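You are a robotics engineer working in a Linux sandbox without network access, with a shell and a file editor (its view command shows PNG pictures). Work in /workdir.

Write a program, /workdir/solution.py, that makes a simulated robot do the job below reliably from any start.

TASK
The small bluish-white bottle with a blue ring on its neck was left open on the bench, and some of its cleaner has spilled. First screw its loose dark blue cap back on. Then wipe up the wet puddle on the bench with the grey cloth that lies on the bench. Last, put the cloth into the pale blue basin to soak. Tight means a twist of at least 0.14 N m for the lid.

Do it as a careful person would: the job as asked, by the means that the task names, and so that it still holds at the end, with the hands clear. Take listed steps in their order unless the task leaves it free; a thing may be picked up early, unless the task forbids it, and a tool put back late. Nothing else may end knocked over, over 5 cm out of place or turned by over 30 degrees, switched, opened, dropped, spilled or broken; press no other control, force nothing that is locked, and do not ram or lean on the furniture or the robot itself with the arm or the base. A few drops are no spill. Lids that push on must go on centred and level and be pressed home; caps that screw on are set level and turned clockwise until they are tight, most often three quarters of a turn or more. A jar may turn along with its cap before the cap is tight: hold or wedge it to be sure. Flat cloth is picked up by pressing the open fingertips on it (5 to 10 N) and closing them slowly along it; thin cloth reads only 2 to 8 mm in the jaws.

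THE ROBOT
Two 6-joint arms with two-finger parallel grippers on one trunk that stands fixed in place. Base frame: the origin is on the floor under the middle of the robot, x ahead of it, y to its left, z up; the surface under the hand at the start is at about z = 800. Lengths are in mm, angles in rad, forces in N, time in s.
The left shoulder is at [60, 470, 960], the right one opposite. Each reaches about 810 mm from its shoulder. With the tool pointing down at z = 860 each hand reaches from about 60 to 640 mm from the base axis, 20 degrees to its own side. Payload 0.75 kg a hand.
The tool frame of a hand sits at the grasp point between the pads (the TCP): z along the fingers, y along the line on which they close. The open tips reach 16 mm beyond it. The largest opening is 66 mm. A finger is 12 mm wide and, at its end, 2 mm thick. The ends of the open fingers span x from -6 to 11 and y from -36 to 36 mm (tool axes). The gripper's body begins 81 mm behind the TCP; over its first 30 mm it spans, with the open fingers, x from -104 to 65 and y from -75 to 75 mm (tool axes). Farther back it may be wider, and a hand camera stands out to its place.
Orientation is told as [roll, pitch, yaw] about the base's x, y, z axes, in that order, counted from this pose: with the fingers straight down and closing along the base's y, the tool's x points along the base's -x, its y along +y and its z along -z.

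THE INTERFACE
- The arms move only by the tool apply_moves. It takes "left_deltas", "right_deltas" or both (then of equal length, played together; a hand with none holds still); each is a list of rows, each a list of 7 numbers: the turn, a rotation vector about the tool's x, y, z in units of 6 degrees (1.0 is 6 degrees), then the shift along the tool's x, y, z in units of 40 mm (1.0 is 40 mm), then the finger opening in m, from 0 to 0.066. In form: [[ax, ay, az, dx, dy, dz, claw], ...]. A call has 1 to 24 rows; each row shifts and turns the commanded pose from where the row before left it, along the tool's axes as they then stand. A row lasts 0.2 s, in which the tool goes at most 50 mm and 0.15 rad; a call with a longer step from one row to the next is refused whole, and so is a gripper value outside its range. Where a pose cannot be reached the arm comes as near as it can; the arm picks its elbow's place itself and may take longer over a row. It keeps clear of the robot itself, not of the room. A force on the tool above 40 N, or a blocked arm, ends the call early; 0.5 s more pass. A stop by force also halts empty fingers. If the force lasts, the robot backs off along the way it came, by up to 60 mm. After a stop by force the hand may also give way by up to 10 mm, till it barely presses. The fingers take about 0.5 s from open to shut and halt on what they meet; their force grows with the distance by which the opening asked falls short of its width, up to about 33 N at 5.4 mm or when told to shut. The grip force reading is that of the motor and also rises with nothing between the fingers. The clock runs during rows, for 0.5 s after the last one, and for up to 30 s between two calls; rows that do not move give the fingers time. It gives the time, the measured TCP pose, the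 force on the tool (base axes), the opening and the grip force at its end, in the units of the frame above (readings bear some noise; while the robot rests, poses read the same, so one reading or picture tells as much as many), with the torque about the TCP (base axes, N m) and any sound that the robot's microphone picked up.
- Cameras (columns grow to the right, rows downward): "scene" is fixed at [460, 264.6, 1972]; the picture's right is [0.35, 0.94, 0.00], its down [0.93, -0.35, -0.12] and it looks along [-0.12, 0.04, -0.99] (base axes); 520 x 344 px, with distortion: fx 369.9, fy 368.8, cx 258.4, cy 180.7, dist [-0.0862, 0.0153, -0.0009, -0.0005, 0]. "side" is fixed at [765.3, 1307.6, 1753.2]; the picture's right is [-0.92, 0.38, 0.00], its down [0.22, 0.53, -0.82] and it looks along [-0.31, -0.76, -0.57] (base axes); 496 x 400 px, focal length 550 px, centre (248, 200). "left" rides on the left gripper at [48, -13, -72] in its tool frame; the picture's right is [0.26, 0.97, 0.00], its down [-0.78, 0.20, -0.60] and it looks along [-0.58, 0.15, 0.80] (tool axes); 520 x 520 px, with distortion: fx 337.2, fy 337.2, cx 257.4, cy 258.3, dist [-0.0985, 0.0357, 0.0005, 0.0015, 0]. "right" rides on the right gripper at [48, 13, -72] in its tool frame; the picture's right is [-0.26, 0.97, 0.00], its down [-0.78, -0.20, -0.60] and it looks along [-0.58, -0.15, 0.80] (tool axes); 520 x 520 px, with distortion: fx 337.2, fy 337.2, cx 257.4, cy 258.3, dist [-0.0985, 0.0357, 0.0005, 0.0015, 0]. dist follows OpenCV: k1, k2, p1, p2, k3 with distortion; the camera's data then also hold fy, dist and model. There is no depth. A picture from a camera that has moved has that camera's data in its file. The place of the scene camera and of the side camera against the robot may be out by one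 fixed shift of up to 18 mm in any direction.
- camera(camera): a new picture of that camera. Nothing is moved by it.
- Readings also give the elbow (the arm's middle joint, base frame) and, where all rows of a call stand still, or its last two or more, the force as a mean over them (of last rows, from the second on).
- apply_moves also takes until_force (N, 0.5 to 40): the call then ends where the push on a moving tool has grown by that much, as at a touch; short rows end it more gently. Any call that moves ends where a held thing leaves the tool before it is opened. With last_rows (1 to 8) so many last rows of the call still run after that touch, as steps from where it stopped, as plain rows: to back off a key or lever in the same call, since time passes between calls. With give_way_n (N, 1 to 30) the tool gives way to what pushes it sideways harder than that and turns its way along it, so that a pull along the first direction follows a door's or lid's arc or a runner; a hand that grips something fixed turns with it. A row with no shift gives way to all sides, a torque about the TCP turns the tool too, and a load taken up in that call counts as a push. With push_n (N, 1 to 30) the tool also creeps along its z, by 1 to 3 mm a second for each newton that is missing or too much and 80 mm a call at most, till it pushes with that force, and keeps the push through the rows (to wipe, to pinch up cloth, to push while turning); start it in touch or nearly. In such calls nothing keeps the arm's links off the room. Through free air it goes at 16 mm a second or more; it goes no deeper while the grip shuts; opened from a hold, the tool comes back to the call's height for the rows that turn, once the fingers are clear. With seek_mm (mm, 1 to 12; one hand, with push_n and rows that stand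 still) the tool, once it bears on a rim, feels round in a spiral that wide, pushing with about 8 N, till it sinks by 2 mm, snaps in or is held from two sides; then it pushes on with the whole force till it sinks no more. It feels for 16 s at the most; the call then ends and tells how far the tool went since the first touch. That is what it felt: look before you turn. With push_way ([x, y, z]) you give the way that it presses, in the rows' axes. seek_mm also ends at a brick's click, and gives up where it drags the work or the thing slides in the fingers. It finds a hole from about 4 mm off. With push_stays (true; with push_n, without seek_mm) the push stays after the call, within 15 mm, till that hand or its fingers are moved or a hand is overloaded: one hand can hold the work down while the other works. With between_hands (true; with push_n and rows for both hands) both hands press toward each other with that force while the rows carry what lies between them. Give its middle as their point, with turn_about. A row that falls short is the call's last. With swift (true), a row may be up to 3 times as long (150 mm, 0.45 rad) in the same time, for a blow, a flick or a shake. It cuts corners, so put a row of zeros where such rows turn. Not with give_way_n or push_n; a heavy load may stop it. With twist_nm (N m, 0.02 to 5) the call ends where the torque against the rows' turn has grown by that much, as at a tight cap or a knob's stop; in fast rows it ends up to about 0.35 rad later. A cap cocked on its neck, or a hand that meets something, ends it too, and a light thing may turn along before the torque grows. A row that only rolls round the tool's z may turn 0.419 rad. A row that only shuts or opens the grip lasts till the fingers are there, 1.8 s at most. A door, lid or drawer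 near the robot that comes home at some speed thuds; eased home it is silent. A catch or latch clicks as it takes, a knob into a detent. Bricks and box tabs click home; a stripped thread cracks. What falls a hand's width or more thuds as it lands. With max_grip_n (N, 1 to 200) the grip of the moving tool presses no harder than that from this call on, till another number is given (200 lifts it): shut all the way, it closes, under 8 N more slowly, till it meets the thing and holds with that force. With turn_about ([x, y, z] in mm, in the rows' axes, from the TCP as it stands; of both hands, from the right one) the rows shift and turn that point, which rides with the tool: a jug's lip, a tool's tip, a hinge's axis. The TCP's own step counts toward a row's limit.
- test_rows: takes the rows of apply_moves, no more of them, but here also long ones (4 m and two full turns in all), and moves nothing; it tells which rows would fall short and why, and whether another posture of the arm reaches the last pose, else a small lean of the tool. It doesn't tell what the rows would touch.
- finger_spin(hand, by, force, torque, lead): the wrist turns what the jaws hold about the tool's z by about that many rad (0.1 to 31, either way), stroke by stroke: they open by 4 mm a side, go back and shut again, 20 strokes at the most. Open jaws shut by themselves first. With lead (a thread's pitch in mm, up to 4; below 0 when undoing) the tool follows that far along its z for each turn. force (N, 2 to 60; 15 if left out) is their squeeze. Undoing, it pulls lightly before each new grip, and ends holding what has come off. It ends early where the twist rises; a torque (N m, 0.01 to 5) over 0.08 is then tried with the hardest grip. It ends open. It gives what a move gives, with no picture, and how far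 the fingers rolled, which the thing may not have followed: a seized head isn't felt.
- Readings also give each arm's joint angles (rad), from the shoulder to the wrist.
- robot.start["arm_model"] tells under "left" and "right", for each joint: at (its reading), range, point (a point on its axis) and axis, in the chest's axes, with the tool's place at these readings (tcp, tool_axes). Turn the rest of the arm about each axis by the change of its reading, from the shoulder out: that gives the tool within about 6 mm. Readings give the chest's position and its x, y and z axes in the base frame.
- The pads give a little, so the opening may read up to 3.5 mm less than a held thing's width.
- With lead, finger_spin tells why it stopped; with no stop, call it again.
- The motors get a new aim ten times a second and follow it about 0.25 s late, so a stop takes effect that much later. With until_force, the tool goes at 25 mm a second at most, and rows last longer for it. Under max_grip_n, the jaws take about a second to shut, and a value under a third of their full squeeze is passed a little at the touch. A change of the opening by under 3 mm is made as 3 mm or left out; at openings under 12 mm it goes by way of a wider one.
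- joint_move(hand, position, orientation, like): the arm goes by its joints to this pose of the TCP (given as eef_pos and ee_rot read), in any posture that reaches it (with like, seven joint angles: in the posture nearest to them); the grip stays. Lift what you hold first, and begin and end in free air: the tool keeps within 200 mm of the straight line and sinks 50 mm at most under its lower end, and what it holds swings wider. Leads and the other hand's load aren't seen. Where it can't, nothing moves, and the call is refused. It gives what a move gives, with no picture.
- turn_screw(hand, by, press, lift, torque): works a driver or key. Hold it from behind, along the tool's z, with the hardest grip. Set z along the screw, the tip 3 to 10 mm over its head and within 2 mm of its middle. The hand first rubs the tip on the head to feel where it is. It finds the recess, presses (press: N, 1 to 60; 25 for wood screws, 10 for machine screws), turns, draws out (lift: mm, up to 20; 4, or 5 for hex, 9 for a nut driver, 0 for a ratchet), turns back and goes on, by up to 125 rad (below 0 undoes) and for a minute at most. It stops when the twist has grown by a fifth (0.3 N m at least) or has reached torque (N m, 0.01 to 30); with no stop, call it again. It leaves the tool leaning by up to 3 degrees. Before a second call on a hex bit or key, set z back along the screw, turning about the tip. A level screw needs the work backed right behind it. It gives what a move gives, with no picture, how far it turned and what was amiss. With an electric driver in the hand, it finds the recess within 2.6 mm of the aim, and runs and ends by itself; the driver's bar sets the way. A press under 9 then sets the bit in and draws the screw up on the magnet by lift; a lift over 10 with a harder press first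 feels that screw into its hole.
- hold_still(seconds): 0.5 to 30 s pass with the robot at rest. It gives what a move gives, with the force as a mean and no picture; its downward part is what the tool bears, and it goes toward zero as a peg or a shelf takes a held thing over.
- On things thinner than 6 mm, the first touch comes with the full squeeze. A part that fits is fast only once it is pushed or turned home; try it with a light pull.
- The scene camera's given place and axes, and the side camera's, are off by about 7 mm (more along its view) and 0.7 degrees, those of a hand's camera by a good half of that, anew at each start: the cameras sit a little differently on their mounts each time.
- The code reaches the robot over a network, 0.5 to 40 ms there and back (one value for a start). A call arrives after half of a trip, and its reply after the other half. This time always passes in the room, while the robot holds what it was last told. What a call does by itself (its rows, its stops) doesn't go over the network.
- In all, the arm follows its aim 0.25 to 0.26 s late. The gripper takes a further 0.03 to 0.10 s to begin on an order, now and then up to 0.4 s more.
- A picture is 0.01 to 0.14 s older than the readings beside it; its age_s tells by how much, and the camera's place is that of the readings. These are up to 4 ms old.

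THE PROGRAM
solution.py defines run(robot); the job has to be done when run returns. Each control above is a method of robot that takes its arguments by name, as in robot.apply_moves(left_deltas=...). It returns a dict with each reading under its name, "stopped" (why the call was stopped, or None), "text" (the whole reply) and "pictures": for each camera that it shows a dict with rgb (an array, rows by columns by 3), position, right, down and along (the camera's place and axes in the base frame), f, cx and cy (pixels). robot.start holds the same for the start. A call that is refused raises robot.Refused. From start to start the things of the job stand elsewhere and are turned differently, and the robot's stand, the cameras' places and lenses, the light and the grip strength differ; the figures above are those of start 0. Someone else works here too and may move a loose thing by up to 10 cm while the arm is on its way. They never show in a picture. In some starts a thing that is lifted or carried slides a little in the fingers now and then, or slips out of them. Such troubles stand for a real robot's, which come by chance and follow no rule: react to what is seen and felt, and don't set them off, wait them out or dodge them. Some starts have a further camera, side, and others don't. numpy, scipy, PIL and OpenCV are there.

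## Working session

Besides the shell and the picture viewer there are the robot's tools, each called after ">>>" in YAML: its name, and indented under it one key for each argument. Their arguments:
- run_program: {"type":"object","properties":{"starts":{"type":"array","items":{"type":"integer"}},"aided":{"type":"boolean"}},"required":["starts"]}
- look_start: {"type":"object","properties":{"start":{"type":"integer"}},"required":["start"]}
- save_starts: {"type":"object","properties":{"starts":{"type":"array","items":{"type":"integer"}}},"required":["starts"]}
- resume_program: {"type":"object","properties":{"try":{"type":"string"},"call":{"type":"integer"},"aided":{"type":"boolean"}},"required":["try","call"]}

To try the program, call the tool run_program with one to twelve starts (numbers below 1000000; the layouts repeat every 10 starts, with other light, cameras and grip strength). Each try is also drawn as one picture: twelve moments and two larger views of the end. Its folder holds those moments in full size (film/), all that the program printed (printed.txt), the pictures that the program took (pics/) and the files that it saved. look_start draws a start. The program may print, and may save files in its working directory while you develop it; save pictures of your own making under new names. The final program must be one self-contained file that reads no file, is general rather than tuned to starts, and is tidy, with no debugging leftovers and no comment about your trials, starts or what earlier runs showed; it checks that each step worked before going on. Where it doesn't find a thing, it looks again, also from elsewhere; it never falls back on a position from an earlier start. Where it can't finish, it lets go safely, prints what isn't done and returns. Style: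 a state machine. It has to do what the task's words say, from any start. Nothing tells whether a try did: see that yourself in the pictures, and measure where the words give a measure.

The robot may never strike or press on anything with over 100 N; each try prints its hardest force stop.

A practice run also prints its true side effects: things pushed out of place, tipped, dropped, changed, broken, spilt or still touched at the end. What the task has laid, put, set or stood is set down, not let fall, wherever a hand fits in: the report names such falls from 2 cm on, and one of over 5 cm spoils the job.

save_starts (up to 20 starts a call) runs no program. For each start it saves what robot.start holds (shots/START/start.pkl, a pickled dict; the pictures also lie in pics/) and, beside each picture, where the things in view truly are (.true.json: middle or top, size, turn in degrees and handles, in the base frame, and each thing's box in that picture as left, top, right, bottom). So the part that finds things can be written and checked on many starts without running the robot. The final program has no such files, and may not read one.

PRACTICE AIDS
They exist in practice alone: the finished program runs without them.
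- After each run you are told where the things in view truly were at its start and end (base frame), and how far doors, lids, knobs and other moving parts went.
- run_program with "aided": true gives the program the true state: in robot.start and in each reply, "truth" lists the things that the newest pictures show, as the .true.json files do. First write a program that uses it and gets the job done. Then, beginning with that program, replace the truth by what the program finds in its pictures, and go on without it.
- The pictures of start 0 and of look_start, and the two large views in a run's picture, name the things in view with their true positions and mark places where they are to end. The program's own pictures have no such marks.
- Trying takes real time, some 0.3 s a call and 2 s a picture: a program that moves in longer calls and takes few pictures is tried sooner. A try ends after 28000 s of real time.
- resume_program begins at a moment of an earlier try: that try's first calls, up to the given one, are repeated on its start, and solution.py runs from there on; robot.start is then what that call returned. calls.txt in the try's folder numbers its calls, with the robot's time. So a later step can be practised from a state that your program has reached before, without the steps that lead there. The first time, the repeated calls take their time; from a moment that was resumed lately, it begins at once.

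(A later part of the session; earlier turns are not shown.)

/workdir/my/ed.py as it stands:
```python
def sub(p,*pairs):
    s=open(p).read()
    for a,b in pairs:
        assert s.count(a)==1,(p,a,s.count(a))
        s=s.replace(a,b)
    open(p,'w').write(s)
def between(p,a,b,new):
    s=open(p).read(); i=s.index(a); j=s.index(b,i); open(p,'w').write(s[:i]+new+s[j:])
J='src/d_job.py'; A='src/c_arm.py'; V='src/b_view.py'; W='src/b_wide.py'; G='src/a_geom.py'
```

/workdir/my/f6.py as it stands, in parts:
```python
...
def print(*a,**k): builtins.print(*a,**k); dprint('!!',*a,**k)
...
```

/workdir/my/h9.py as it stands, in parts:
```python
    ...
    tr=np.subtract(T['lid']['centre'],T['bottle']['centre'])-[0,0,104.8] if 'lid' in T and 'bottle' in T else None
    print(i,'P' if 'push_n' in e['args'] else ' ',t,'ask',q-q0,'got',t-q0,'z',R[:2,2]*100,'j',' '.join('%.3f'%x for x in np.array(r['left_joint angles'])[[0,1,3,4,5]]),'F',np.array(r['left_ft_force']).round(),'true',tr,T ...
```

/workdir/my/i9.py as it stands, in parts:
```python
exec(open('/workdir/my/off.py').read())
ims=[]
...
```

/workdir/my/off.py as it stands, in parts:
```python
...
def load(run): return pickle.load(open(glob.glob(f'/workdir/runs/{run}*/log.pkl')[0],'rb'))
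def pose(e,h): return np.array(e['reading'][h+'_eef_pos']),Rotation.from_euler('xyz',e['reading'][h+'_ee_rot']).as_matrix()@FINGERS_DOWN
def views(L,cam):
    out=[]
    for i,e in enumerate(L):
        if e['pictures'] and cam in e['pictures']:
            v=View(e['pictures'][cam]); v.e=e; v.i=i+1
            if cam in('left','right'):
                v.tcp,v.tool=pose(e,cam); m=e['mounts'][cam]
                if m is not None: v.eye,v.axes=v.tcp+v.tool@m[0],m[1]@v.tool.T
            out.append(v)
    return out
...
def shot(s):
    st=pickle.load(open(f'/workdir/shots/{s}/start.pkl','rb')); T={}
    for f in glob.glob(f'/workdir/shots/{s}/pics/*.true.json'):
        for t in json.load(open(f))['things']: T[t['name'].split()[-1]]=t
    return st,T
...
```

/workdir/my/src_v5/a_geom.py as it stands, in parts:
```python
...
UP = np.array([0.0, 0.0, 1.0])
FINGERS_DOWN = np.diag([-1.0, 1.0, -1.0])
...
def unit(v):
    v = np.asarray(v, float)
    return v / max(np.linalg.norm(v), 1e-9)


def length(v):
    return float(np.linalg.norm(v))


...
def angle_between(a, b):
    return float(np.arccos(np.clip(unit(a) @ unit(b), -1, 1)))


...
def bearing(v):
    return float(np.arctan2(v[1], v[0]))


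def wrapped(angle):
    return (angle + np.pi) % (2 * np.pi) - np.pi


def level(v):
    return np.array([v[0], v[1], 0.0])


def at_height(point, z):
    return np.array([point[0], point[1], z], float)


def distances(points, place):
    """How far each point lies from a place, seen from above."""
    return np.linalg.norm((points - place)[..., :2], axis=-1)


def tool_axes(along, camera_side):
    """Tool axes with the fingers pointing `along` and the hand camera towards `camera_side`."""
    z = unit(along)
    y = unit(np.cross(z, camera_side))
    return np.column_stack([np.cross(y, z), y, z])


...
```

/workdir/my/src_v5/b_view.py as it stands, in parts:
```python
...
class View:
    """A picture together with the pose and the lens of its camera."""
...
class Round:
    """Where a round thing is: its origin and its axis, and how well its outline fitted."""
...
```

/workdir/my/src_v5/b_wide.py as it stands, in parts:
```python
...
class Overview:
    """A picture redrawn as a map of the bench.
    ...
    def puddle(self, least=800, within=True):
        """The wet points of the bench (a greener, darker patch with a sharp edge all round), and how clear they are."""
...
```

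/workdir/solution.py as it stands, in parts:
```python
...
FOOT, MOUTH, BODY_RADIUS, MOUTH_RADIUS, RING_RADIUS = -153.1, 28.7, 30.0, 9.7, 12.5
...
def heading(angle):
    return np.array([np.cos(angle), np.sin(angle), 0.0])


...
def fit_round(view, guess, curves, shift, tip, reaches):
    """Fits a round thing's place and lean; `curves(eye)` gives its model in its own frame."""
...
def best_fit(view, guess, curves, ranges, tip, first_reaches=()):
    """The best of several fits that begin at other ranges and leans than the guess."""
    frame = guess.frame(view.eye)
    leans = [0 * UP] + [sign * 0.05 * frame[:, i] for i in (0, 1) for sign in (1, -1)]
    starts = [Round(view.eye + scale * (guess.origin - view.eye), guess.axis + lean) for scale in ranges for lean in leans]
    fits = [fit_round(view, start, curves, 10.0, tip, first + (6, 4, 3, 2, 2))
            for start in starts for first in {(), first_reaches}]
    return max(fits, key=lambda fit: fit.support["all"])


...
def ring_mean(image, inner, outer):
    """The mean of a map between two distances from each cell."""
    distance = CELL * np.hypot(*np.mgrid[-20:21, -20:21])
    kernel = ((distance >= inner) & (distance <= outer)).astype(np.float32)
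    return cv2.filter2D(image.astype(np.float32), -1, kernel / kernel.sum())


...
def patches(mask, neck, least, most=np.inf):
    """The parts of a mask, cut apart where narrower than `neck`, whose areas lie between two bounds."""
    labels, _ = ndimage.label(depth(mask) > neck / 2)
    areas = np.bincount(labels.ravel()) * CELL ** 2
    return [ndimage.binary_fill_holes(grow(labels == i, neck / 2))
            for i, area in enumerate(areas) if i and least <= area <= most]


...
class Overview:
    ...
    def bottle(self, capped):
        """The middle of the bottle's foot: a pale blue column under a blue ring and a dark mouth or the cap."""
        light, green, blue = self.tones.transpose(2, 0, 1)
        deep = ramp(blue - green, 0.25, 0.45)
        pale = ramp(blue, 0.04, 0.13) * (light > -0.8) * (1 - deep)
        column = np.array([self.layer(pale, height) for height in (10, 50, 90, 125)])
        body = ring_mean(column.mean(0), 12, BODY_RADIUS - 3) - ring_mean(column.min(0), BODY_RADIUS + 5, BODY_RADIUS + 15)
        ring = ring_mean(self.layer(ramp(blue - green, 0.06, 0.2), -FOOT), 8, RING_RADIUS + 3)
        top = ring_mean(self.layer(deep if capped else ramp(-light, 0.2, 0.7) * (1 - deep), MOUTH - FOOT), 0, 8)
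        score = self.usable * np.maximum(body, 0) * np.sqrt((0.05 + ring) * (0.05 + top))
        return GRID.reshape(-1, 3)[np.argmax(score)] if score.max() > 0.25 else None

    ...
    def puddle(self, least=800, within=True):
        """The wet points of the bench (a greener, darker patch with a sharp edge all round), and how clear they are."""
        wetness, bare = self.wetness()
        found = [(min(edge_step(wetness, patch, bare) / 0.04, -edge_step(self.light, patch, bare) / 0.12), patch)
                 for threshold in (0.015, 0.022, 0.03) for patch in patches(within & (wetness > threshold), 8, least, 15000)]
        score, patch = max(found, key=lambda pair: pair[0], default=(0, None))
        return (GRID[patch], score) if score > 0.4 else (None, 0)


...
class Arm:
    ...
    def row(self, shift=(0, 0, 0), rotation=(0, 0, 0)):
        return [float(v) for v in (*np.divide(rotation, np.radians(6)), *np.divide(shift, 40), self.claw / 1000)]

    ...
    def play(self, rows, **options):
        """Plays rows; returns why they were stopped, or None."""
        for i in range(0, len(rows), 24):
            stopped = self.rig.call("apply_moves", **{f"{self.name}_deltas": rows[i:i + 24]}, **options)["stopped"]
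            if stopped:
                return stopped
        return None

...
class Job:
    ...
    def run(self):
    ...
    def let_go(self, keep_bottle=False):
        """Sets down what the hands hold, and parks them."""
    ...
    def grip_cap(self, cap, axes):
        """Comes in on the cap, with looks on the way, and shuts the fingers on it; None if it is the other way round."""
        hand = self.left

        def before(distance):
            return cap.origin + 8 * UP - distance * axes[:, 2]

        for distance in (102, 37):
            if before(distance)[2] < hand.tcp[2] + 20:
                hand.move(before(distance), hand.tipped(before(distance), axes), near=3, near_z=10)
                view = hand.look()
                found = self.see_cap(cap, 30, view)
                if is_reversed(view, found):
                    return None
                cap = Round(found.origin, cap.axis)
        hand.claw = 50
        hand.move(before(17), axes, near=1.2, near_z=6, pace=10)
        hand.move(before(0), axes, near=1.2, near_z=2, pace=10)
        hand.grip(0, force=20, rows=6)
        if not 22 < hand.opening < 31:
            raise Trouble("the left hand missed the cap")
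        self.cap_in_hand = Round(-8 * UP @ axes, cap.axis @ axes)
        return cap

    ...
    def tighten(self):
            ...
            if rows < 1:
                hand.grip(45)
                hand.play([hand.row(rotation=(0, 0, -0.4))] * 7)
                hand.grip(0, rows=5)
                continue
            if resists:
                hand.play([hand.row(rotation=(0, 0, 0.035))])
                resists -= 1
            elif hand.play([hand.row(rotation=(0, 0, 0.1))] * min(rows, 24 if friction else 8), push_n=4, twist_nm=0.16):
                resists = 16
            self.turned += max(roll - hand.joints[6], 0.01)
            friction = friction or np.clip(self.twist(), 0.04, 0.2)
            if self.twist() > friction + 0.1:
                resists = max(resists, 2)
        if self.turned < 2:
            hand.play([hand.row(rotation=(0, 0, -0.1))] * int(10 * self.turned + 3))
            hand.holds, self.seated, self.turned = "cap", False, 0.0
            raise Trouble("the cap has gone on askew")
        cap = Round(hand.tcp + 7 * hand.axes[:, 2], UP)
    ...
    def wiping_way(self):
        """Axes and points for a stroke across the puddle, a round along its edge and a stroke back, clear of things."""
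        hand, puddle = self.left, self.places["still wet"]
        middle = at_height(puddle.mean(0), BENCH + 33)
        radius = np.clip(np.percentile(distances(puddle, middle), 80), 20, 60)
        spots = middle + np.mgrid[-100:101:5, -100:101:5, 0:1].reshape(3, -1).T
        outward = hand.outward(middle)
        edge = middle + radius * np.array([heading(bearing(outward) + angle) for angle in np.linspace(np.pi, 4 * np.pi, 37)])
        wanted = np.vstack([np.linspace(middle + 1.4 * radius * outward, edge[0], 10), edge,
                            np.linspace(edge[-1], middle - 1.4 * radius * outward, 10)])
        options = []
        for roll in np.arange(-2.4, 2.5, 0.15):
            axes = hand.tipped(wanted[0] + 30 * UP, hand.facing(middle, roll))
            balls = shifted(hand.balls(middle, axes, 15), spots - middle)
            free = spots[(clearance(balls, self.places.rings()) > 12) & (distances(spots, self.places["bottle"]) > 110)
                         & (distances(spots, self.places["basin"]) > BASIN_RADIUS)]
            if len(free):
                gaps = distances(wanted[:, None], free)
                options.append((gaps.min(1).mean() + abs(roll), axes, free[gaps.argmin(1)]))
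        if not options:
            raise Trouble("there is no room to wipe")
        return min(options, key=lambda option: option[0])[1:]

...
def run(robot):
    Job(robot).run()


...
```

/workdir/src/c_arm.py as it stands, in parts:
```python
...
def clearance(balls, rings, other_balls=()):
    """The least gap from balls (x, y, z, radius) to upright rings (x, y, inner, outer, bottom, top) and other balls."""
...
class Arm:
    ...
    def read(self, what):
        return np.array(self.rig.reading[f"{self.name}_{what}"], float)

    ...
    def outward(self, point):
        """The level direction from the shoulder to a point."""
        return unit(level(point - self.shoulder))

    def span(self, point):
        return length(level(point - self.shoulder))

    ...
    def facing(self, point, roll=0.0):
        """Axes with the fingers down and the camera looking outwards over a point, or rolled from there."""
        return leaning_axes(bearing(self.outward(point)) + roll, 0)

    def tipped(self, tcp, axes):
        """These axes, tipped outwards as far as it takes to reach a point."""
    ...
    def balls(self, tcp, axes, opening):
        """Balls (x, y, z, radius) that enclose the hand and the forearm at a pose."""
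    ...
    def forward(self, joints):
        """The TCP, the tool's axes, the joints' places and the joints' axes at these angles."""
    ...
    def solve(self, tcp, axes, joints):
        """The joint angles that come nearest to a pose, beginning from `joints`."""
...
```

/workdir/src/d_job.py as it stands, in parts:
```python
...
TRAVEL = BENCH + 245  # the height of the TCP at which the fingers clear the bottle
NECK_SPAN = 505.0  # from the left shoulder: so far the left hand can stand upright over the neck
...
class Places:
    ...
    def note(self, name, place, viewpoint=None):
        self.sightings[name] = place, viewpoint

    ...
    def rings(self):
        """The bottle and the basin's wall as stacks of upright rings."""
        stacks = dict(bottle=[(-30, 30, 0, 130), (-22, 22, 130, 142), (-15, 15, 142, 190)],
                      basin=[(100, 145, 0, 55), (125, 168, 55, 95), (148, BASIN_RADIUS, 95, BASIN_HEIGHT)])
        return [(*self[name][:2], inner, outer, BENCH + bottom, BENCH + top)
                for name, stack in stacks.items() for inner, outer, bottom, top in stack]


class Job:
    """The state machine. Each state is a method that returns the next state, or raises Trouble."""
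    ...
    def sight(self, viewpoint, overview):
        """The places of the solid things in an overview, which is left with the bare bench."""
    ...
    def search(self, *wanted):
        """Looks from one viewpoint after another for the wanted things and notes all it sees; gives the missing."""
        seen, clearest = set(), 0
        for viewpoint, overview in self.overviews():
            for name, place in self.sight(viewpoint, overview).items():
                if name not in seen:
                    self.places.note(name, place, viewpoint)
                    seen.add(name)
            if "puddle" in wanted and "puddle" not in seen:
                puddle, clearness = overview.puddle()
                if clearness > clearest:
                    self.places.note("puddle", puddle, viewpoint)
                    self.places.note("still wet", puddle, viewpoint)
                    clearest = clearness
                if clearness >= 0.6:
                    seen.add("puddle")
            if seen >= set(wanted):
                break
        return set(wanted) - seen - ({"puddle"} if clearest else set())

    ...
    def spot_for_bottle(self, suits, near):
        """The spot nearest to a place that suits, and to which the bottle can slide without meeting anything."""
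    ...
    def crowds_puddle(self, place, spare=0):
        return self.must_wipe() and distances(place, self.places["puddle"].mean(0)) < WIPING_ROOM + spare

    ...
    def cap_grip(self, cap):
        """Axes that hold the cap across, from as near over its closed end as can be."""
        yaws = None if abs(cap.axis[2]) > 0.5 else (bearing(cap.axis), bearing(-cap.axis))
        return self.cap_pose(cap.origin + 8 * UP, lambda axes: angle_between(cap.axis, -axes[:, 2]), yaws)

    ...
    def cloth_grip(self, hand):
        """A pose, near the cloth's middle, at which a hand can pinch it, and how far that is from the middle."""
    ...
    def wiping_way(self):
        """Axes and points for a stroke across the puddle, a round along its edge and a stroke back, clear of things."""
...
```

View /workdir/my/a.png

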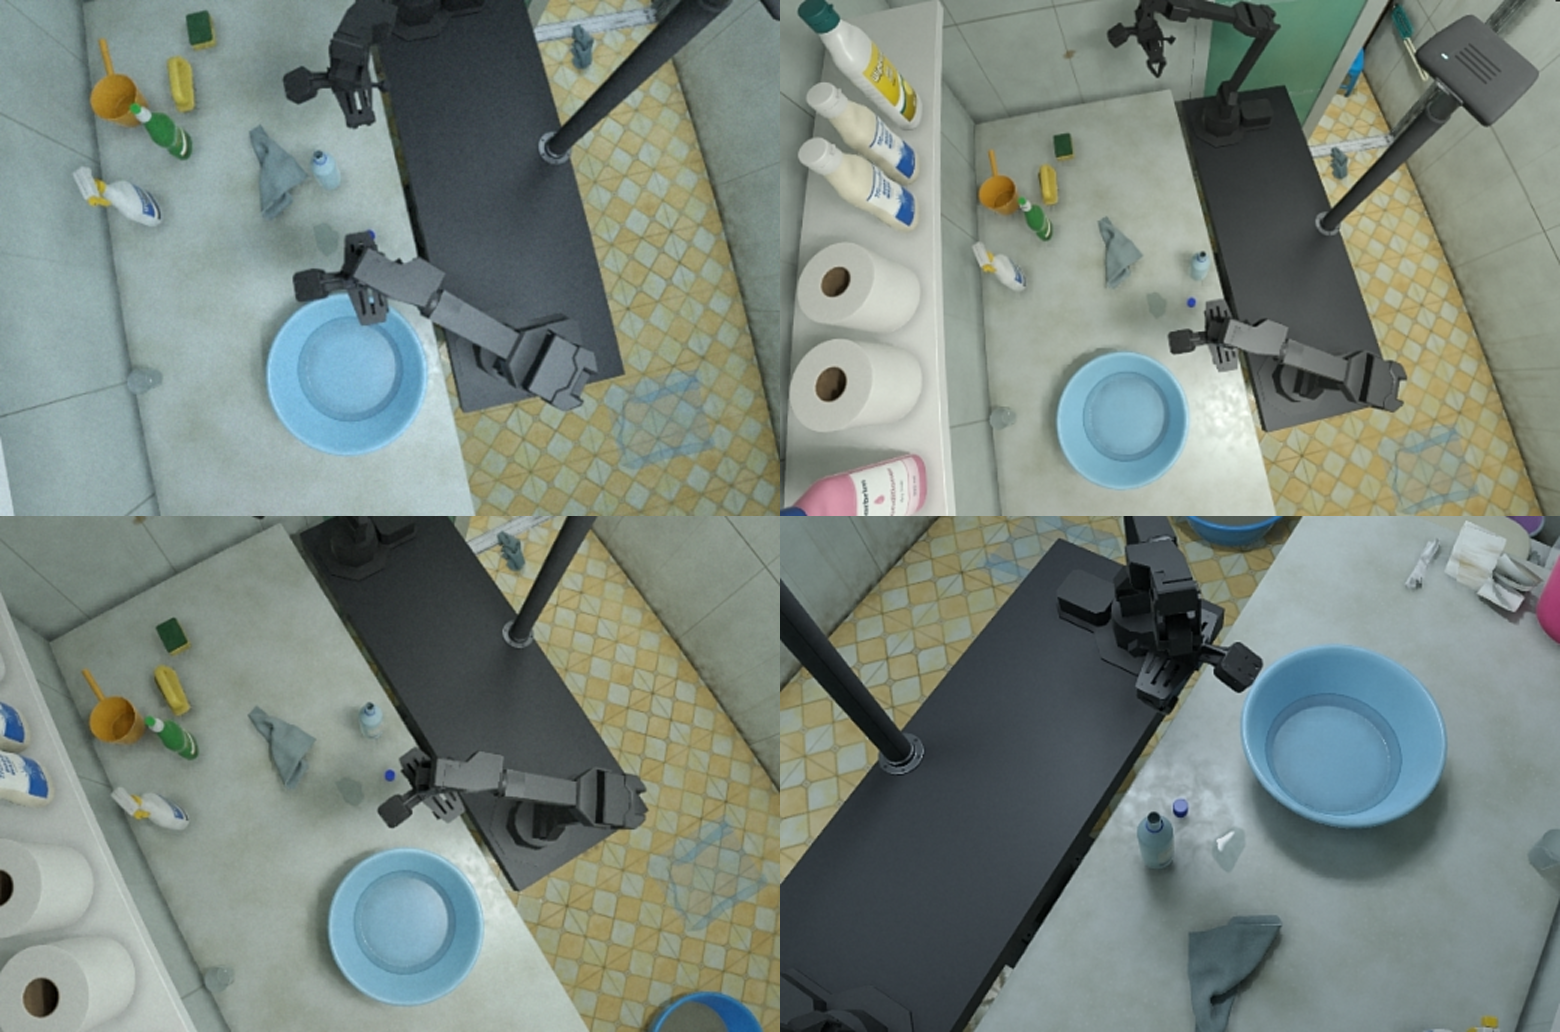

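```bash
cd /workdir; cat > my/j1.py <<'E'
exec(open('/workdir/my/off.py').read())
import time
st,T=shot(0); L=load('033_start20')
class R:
    class Refused(Exception): pass
r=R(); r.start=st
# templates from a real survey
job=Job(r); ov=Overview(View([e for e in L if e['pictures'] and 'scene' in e['pictures']][0]['pictures']['scene'])); p=job.sight('scene',ov); pud,_=ov.puddle()
cloth0=p['cloth']-level(p['cap']); pud0=pud-level(p['cap'])
parked=[e for e in L if e['control']=='camera' and 'scene' in e['pictures']][0]['reading']
def put(job,hand,tcp,axes,like):
    j=hand.solve(tcp,axes,like); t,a,_,_=hand.forward(j)
    job.rig.reading.update({hand.name+'_eef_pos':t,hand.name+'_ee_rot':Rotation.from_matrix(a@FINGERS_DOWN).as_euler('xyz'),hand.name+'_joint angles':j})
    return length(t-tcp)
rng=np.random.default_rng(int(sys.argv[1]))
for n in range(int(sys.argv[2])):
    cap=np.array([rng.choice([310,310,360,360,410]),rng.choice([70,120,120,170,170,220]),814.])
    while True:
        basin=np.array([rng.uniform(395,590),rng.uniform(380,540),800]); pm=(pud0+level(cap)).mean(0)
        if distances(basin,cap)>250 and distances(basin,pm)>240: break
    while True:
        bottle=at_height(cap+[rng.uniform(-75,75),rng.uniform(-180,-60),0],800)
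        if distances(bottle,cap)>75 and bottle[0]>255 and distances(bottle,pm)>90 and distances(bottle,cloth0+level(cap)).min()>55: break
    job=Job(r); job.rig.reading.update(parked); P=job.places
    for k,v in dict(cap=cap,basin=basin,bottle=bottle,puddle=pud0+level(cap),cloth=cloth0+level(cap)).items(): P.note(k,v)
    P.note('still wet',P['puddle'])
    s=f'cap {cap[:2]} bot {(bottle-cap)[:2].round()} bas {basin[:2].round()} d {distances(basin,cap):.0f}:'
    h=job.right; ax=tool_axes(h.outward(bottle)-0.17*UP,-UP)
    def slide(to):
        P.note('bottle',at_height(to,800)); return put(job,h,at_height(to,888),ax,[bearing(h.outward(to)),-0.3,0,2.6,0,-1,0])
    try:
        e=slide(bottle); h.holds='bottle'; job.home=h.tcp
        l=job.left; towards=wrapped(bearing(bottle-cap)-bearing(l.outward(cap))); t=at_height(cap,TRAVEL+30)
        put(job,l,t,l.tipped(t,l.facing(cap,np.clip(towards,-2.5,2.5))),[-bearing(l.outward(cap)),0,0,1.5,0,1.6,0])
        if distances(bottle,cap)<105: e=max(e,slide(job.spot_for_bottle(lambda spot: distances(spot,cap)>120,bottle)))
        a=job.cap_grip(Round(cap,UP)); s+=f' lean {angle_between(a[:,2],-UP):.1f}'
        l.holds='cap'
        if l.span(P['bottle'])>NECK_SPAN+5: e=max(e,slide(job.spot_for_bottle(lambda spot: l.span(spot)<NECK_SPAN,P['bottle'])))
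        t=at_height(P['bottle'],985); s+=f" slide {distances(P['bottle'],bottle):.0f} e {e:.0f} neckroom {clearance(l.balls(t,l.facing(t,2.3),30),P.rings()[3:],h.balls(h.tcp,h.axes,56)):.0f}"
        l.holds=None; job.capped=job.seated=True
        away=level(bottle-pm); place=bottle+unit(away)*np.clip(165-length(away),0,25); place[0]=max(place[0],min(bottle[0],265))
        if job.crowds_puddle(place,10): place=job.spot_for_bottle(lambda spot: not job.crowds_puddle(spot,30),bottle)
        s+=f' rest {distances(place,bottle):.0f}'; P.note('bottle',place); h.holds=None; job.rig.reading.update(parked)
        tcp,a,off=job.cloth_grip(l); s+=f' cloth {off:.0f}'+('' if tcp is None else f' lean {angle_between(a[:,2],-UP):.2f}')
        if off>60: s+=f' right {job.cloth_grip(h)[2]:.0f}'
        a,way=job.wiping_way(); s+=f" wipe {distances(P['puddle'][:,None],way).min(1).max():.0f} lean {angle_between(a[:,2],-UP):.2f}"
    except Trouble as t: s+=f' TROUBLE {t}'
    print(s,flush=True)
E
(python3 my/j1.py 1 30 > my/o1.txt &) ; python3 my/j1.py 2 30 > my/o2.txt; sleep 5; cat my/o1.txt my/o2.txt | sort
```

```text
cap [310.  70.] bot [  30. -165.] bas [445. 502.] d 453: lean 0.0 slide 127 e 0 neckroom 44 rest 0 cloth 46 lean 0.77 wipe 16 lean 0.16
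cap [310.  70.] bot [  43. -178.] bas [453. 528.] d 480: lean 0.0 slide 145 e 0 neckroom 45 rest 0 cloth 46 lean 0.77 wipe 16 lean 0.16
cap [310.  70.] bot [  50. -134.] bas [403. 492.] d 432: lean 0.0 slide 109 e 0 neckroom 45 rest 25 cloth 53 lean 0.70 wipe 16 lean 0.16
cap [310.  70.] bot [ -28. -142.] bas [435. 425.] d 377: lean 0.0 slide 84 e 0 neckroom 39 rest 0 cloth 28 lean 0.84 wipe 16 lean 0.16
cap [310. 120.] bot [  -7. -110.] bas [477. 486.] d 403: lean 0.0 slide 17 e 0 neckroom 40 rest 16 cloth 6 lean 0.70 wipe 16 lean 0.00
cap [310. 120.] bot [  1. -86.] bas [437. 401.] d 308: lean 0.0 slide 7 e 0 neckroom 40 rest 25 cloth 6 lean 0.70 wipe 16 lean 0.00
cap [310. 120.] bot [  17. -170.] bas [525. 525.] d 458: lean 0.0 slide 81 e 0 neckroom 42 rest 0 cloth 6 lean 0.70 wipe 16 lean 0.00
cap [310. 120.] bot [  47. -139.] bas [564. 481.] d 442: lean 0.0 slide 68 e 0 neckroom 44 rest 25 cloth 6 lean 0.77 wipe 16 lean 0.00
cap [310. 120.] bot [  50. -172.] bas [545. 414.] d 376: lean 0.0 slide 98 e 0 neckroom 45 rest 1 cloth 6 lean 0.77 wipe 16 lean 0.00
cap [310. 120.] bot [  72. -126.] bas [397. 512.] d 402: lean 0.0 slide 71 e 0 neckroom 46 rest 25 cloth 14 lean 0.84 wipe 16 lean 0.00
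cap [310. 120.] bot [ -20. -117.] bas [405. 442.] d 336: lean 0.0 slide 18 e 0 neckroom 39 rest 1 cloth 6 lean 0.70 wipe 16 lean 0.00
cap [310. 120.] bot [ -4. -97.] bas [462. 462.] d 374: lean 0.0 slide 11 e 0 neckroom 40 rest 25 cloth 6 lean 0.70 wipe 16 lean 0.00
cap [310. 120.] bot [ -44. -149.] bas [421. 444.] d 343: lean 0.0 slide 39 e 0 neckroom 38 rest 0 cloth 6 lean 0.70 wipe 16 lean 0.00
cap [310. 120.] bot [ -8. -83.] bas [516. 442.] d 382: lean 0.0 slide 24 e 0 neckroom 39 rest 25 cloth 6 lean 0.70 wipe 16 lean 0.00
cap [310. 170.] bot [   1. -119.] bas [446. 514.] d 370: lean 0.0 slide 0 e 0 neckroom 41 rest 17 cloth 2 lean 0.49 wipe 16 lean 0.00
cap [310. 170.] bot [  28. -113.] bas [583. 416.] d 368: lean 0.0 slide 0 e 0 neckroom 43 rest 25 cloth 2 lean 0.49 wipe 16 lean 0.00
cap [310. 170.] bot [  34. -115.] bas [450. 458.] d 320: lean 0.0 slide 0 e 0 neckroom 43 rest 25 cloth 2 lean 0.49 wipe 16 lean 0.00
cap [310. 170.] bot [  69. -173.] bas [451. 526.] d 382: lean 0.0 slide 66 e 0 neckroom 46 rest 7 cloth 14 lean 0.56 wipe 16 lean 0.00
cap [310. 220.] bot [  58. -101.] bas [477. 474.] d 304: lean 0.0 slide 0 e 0 neckroom 47 rest 58 cloth 2 lean 0.35 wipe 16 lean 0.00
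cap [310. 220.] bot [ -35. -149.] bas [471. 471.] d 298: lean 0.0 slide 0 e 0 neckroom 38 rest 0 cloth 2 lean 0.35 wipe 17 lean 0.00
cap [310. 220.] bot [-21. -96.] bas [443. 483.] d 294: lean 0.0 slide 23 e 0 neckroom 39 rest 11 cloth 2 lean 0.35 wipe 16 lean 0.00
cap [360.  70.] bot [  -9. -144.] bas [424. 414.] d 349: lean 0.0 slide 113 e 0 neckroom 45 rest 0 cloth inf right 2 wipe 17 lean 0.32
cap [360.  70.] bot [  26. -155.] bas [396. 525.] d 456: lean 0.0 slide 140 e 0 neckroom 48 rest 5 cloth inf right 2 wipe 17 lean 0.32
cap [360.  70.] bot [  34. -102.] bas [518. 441.] d 403: lean 0.0 slide 98 e 0 neckroom 48 rest 25 cloth inf right 2 wipe 17 lean 0.32
cap [360.  70.] bot [ 19. -97.] bas [487. 474.] d 424: lean 0.0 slide 89 e 0 neckroom 45 rest 25 cloth inf right 2 wipe 17 lean 0.32
cap [360.  70.] bot [ 58. -98.] bas [415. 412.] d 347: lean 0.0 slide 110 e 0 neckroom 48 rest 60 cloth inf right 2 wipe 17 lean 0.32
cap [360. 120.] bot [   3. -154.] bas [530. 434.] d 357: lean 0.0 slide 84 e 0 neckroom 45 rest 0 cloth 36 lean 0.70 wipe 16 lean 0.16
cap [360. 120.] bot [  27. -133.] bas [526. 448.] d 367: lean 0.0 slide 79 e 0 neckroom 47 rest 24 cloth 31 lean 0.77 wipe 16 lean 0.16
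cap [360. 120.] bot [  68. -162.] bas [453. 484.] d 376: lean 0.0 slide 126 e 0 neckroom 47 rest 17 cloth 49 lean 0.77 wipe 16 lean 0.16
cap [360. 120.] bot [ -36. -129.] bas [472. 381.] d 284: lean 0.0 slide 44 e 0 neckroom 42 rest 0 cloth 28 lean 0.77 wipe 17 lean 0.16
cap [360. 120.] bot [ -65. -158.] bas [505. 503.] d 410: lean 0.0 slide 56 e 0 neckroom 39 rest 0 cloth 28 lean 0.77 wipe 16 lean 0.16
cap [360. 120.] bot [-56. -92.] bas [453. 516.] d 406: lean 0.0 slide 0 e 0 neckroom 40 rest 0 cloth 28 lean 0.77 wipe 16 lean 0.16
cap [360. 120.] bot [-57. -64.] bas [486. 511.] d 411: lean 0.0 slide 35 e 0 neckroom 39 rest 0 cloth 28 lean 0.77 wipe 16 lean 0.16
cap [360. 170.] bot [   0. -171.] bas [574. 490.] d 385: lean 0.0 slide 55 e 0 neckroom 45 rest 0 cloth 2 lean 0.70 wipe 16 lean 0.00
cap [360. 170.] bot [   7. -145.] bas [534. 411.] d 297: lean 0.0 slide 37 e 0 neckroom 45 rest 2 cloth 2 lean 0.70 wipe 21 lean 0.00
cap [360. 170.] bot [  11. -106.] bas [578. 500.] d 395: lean 0.0 slide 9 e 0 neckroom 46 rest 25 cloth 2 lean 0.70 wipe 16 lean 0.00
cap [360. 170.] bot [  63. -175.] bas [546. 478.] d 360: lean 0.0 slide 94 e 0 neckroom 48 rest 2 cloth 14 lean 0.84 wipe 16 lean 0.00
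cap [360. 170.] bot [  67. -143.] bas [580. 403.] d 321: lean 0.0 slide 71 e 0 neckroom 48 rest 25 cloth 14 lean 0.84 wipe 21 lean 0.00
cap [360. 170.] bot [ -52. -122.] bas [552. 534.] d 412: lean 0.0 slide 0 e 0 neckroom 40 rest 0 cloth 2 lean 0.70 wipe 16 lean 0.00
cap [360. 170.] bot [ 21. -78.] bas [485. 390.] d 253: lean 0.2 slide 12 e 0 neckroom 47 rest 49 cloth 2 lean 0.70 wipe 50 lean 0.00
cap [360. 170.] bot [-27. -97.] bas [427. 440.] d 278: lean 0.0 slide 19 e 0 neckroom 42 rest 5 cloth 2 lean 0.70 wipe 16 lean 0.00
cap [360. 220.] bot [   2. -109.] bas [521. 445.] d 277: lean 0.0 slide 0 e 0 neckroom 46 rest 24 cloth 2 lean 0.49 wipe 38 lean 0.00
cap [360. 220.] bot [  -8. -136.] bas [537. 438.] d 281: lean 0.0 slide 0 e 0 neckroom 44 rest 0 cloth 2 lean 0.49 wipe 44 lean 0.00
cap [360. 220.] bot [ -14. -156.] bas [510. 503.] d 320: lean 0.0 slide 0 e 0 neckroom 44 rest 0 cloth 2 lean 0.49 wipe 16 lean 0.00
cap [360. 220.] bot [ -34. -179.] bas [566. 456.] d 313: lean 0.0 slide 0 e 0 neckroom 42 rest 0 cloth 2 lean 0.49 wipe 17 lean 0.00
cap [360. 220.] bot [ 17. -80.] bas [480. 523.] d 326: lean 0.0 slide 39 e 0 neckroom 47 rest 25 cloth 6 lean 0.49 wipe 16 lean 0.00
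cap [410. 120.] bot [   2. -166.] bas [426. 535.] d 416: lean 0.0 slide 120 e 0 neckroom 49 rest 0 cloth inf right 2 wipe 16 lean 0.32
cap [410. 120.] bot [   7. -177.] bas [556. 445.] d 357: lean 0.0 slide 132 e 0 neckroom 48 rest 0 cloth inf right 2 wipe 16 lean 0.32
cap [410. 120.] bot [ -58. -178.] bas [430. 477.] d 357: lean 0.0 slide 99 e 0 neckroom 44 rest 0 cloth inf right 2 wipe 16 lean 0.32
cap [410. 120.] bot [ -61. -108.] bas [453. 510.] d 393: lean 0.0 slide 38 e 0 neckroom 44 rest 0 cloth inf right 2 wipe 16 lean 0.32
cap [410. 120.] bot [-53. -64.] bas [545. 464.] d 370: lean 0.0 slide 41 e 0 neckroom 42 rest 0 cloth inf right 2 wipe 16 lean 0.32
cap [410. 120.] bot [-63. -77.] bas [551. 411.] d 323: lean 0.0 slide 27 e 0 neckroom 42 rest 0 cloth inf right 2 wipe 16 lean 0.32
cap [410. 170.] bot [   9. -162.] bas [449. 485.] d 318: lean 0.0 slide 82 e 0 neckroom 47 rest 0 cloth 31 lean 0.77 wipe 16 lean 0.20
cap [410. 170.] bot [  -2. -106.] bas [414. 452.] d 282: lean 0.0 slide 31 e 0 neckroom 49 rest 22 cloth inf right 2 wipe 16 lean 0.20
cap [410. 170.] bot [  43. -144.] bas [500. 433.] d 278: lean 0.0 slide 90 e 0 neckroom 46 rest 24 cloth inf right 2 wipe 17 lean 0.20
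cap [410. 170.] bot [ -33. -154.] bas [535. 514.] d 366: lean 0.0 slide 51 e 0 neckroom 45 rest 0 cloth 28 lean 0.77 wipe 16 lean 0.20
cap [410. 170.] bot [ -39. -149.] bas [433. 539.] d 370: lean 0.0 slide 43 e 0 neckroom 45 rest 0 cloth 28 lean 0.77 wipe 16 lean 0.20
cap [410. 170.] bot [ 27. -86.] bas [424. 511.] d 341: lean 0.0 slide 41 e 0 neckroom 47 rest 49 cloth 28 lean 0.77 wipe 16 lean 0.20
cap [410. 170.] bot [ 44. -89.] bas [584. 504.] d 377: lean 0.0 slide 52 e 0 neckroom 46 rest 60 cloth 31 lean 0.77 wipe 16 lean 0.20
cap [410. 170.] bot [-68. -74.] bas [502. 507.] d 349: lean 0.0 slide 20 e 0 neckroom 43 rest 0 cloth 28 lean 0.77 wipe 16 lean 0.20
```

```bash
cd /workdir; python3 - <<'E'
exec(open('my/ed.py').read())
between(J,"    def run(self):\n        state, troubles","    # ------------------------------------------------------------ looking and keeping clear",'''    def run(self):
        state, troubles = self.prepare, Counter()
        for _ in range(100):
            try:
                state = state()
            except Trouble as trouble:
                print(f"{state.__name__}: {trouble}")
                troubles[state] += 1
                state = self.recover if troubles[state] <= 5 and sum(troubles.values()) <= 16 else None
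            if state is None:
                break
        self.let_go()
        steps = {"screwing the cap on": self.capped, "wiping up the puddle": self.wiped,
                 "putting the cloth in the basin": self.soaked, "putting the bottle back": self.home is None}
        left_over = [step for step, done in steps.items() if not done]
        print("Not done: " + ", ".join(left_over) + "." if left_over else "The job is done.")

''')
E
cat src/[a-z]_*.py > solution.py; python3 -m py_compile solution.py; wc solution.py; python3 - <<'E'
import ast,re
s=open('/workdir/solution.py').read(); t=ast.parse(s)
names=set()
for n in ast.walk(t):
    if isinstance(n,(ast.FunctionDef,ast.ClassDef)): names.add(n.name)
    if isinstance(n,ast.Name) and isinstance(n.ctx,ast.Store): names.add(n.id)
    if isinstance(n,ast.Attribute) and isinstance(n.ctx,ast.Store): names.add(n.attr)
    if isinstance(n,ast.arg): names.add(n.arg)
print('once:',[n for n in names if len(re.findall(r'\b'+n+r'\b',s))<2])
for f in ast.walk(t):
    if isinstance(f,ast.FunctionDef):
        loads={n.id for n in ast.walk(f) if isinstance(n,ast.Name) and isinstance(n.ctx,ast.Load)}
        st={n.id for n in ast.walk(f) if isinstance(n,ast.Name) and isinstance(n.ctx,ast.Store)}|{a.arg for a in f.args.args}
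        u=st-loads-{'_','self'}
        if u: print(f.name,u)
print(max(map(len,s.split('\n'))),[i+1 for i,l in enumerate(s.split('\n')) if len(l)>120])
print(re.findall(r'.*(?:truth|open\(|pickle|debug|trial|TODO).*',s))
E
grep -n "print(" solution.py; grep -n -B3 "^# -----" solution.py | head -40
```

```text
 1540  8664 73857 solution.py
once: ['__getitem__']
125 [307, 533, 587, 1236, 1377, 1466]
[]
907:                print(f"{state.__name__}: {trouble}")
916:        print("Not done: " + ", ".join(left_over) + "." if left_over else "The job is done.")
1057:                print(f"setting down the {hand.holds}: {trouble}")
1064:                print(f"parking the {hand.name} hand: {trouble}")
33-    """A step did not work out."""
34-
35-
36:# ---------------------------------------------------------------- geometry
--
103-    return tool_axes(heading(yaw) * np.sin(lean) - UP * np.cos(lean), -heading(yaw) * np.cos(lean) - UP * np.sin(lean))
104-
105-
106:# ---------------------------------------------------------------- pictures
--
410-    return support["finger"] > 0.85
411-
412-
413:# ---------------------------------------------------------------- overview of the bench
--
589-        return (GRID[patch], score) if score > 0.4 else (None, 0)
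590-
591-
592:# ---------------------------------------------------------------- arms
--
839-        return reply
840-
841-
842:# ---------------------------------------------------------------- the job
```

```bash
cd /workdir; python3 - <<'E'
exec(open('my/ed.py').read())
sub(V,("""    starts = [Round(view.eye + scale * (guess.origin - view.eye), guess.axis + lean) for scale in ranges for lean in leans]
    fits = [fit_round(view, start, curves, 10.0, tip, first + (6, 4, 3, 2, 2))
            for start in starts for first in {(), first_reaches}]
""","""    seeds = [Round(view.eye + scale * (guess.origin - view.eye), guess.axis + lean)
             for scale in ranges for lean in leans]
    fits = [fit_round(view, seed, curves, 10.0, tip, first + (6, 4, 3, 2, 2))
            for seed in seeds for first in {(), first_reaches}]
"""))
sub(W,("""        body = ring_mean(column.mean(0), 12, BODY_RADIUS - 3) - ring_mean(column.min(0), BODY_RADIUS + 5, BODY_RADIUS + 15)
""","""        body = (ring_mean(column.mean(0), 12, BODY_RADIUS - 3)
                - ring_mean(column.min(0), BODY_RADIUS + 5, BODY_RADIUS + 15))
"""),
("""                 for threshold in (0.015, 0.022, 0.03) for patch in patches(within & (wetness > threshold), 8, least, 15000)]
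""","""                 for threshold in (0.015, 0.022, 0.03)
                 for patch in patches(within & (wetness > threshold), 8, least, 15000)]
"""))
sub(J,('''"""Comes in on the cap, with looks on the way, and shuts the fingers on it; None if it is the other way round."""''',
'''"""Comes in on the cap, with looks on the way, and grips it; None if it is the other way round."""'''),
("""            elif hand.play([hand.row(rotation=(0, 0, 0.1))] * min(rows, 24 if friction else 8), push_n=4, twist_nm=0.16):
""","""            elif hand.play([hand.row(rotation=(0, 0, 0.1))] * min(rows, 24 if friction else 8),
                           push_n=4, twist_nm=0.16):
"""),
("""        edge = middle + radius * np.array([heading(bearing(outward) + angle) for angle in np.linspace(np.pi, 4 * np.pi, 37)])
""","""        angles = bearing(outward) + np.linspace(np.pi, 4 * np.pi, 37)
        edge = middle + radius * np.array([heading(angle) for angle in angles])
"""))
E
cat src/[a-z]_*.py > solution.py; python3 -m py_compile solution.py; awk 'length>120' solution.py; cp -r src my/src_v6; md5sum solution.py
```

```text
2a5030bf681acc2e267441fa84d2dc5f  solution.py
```

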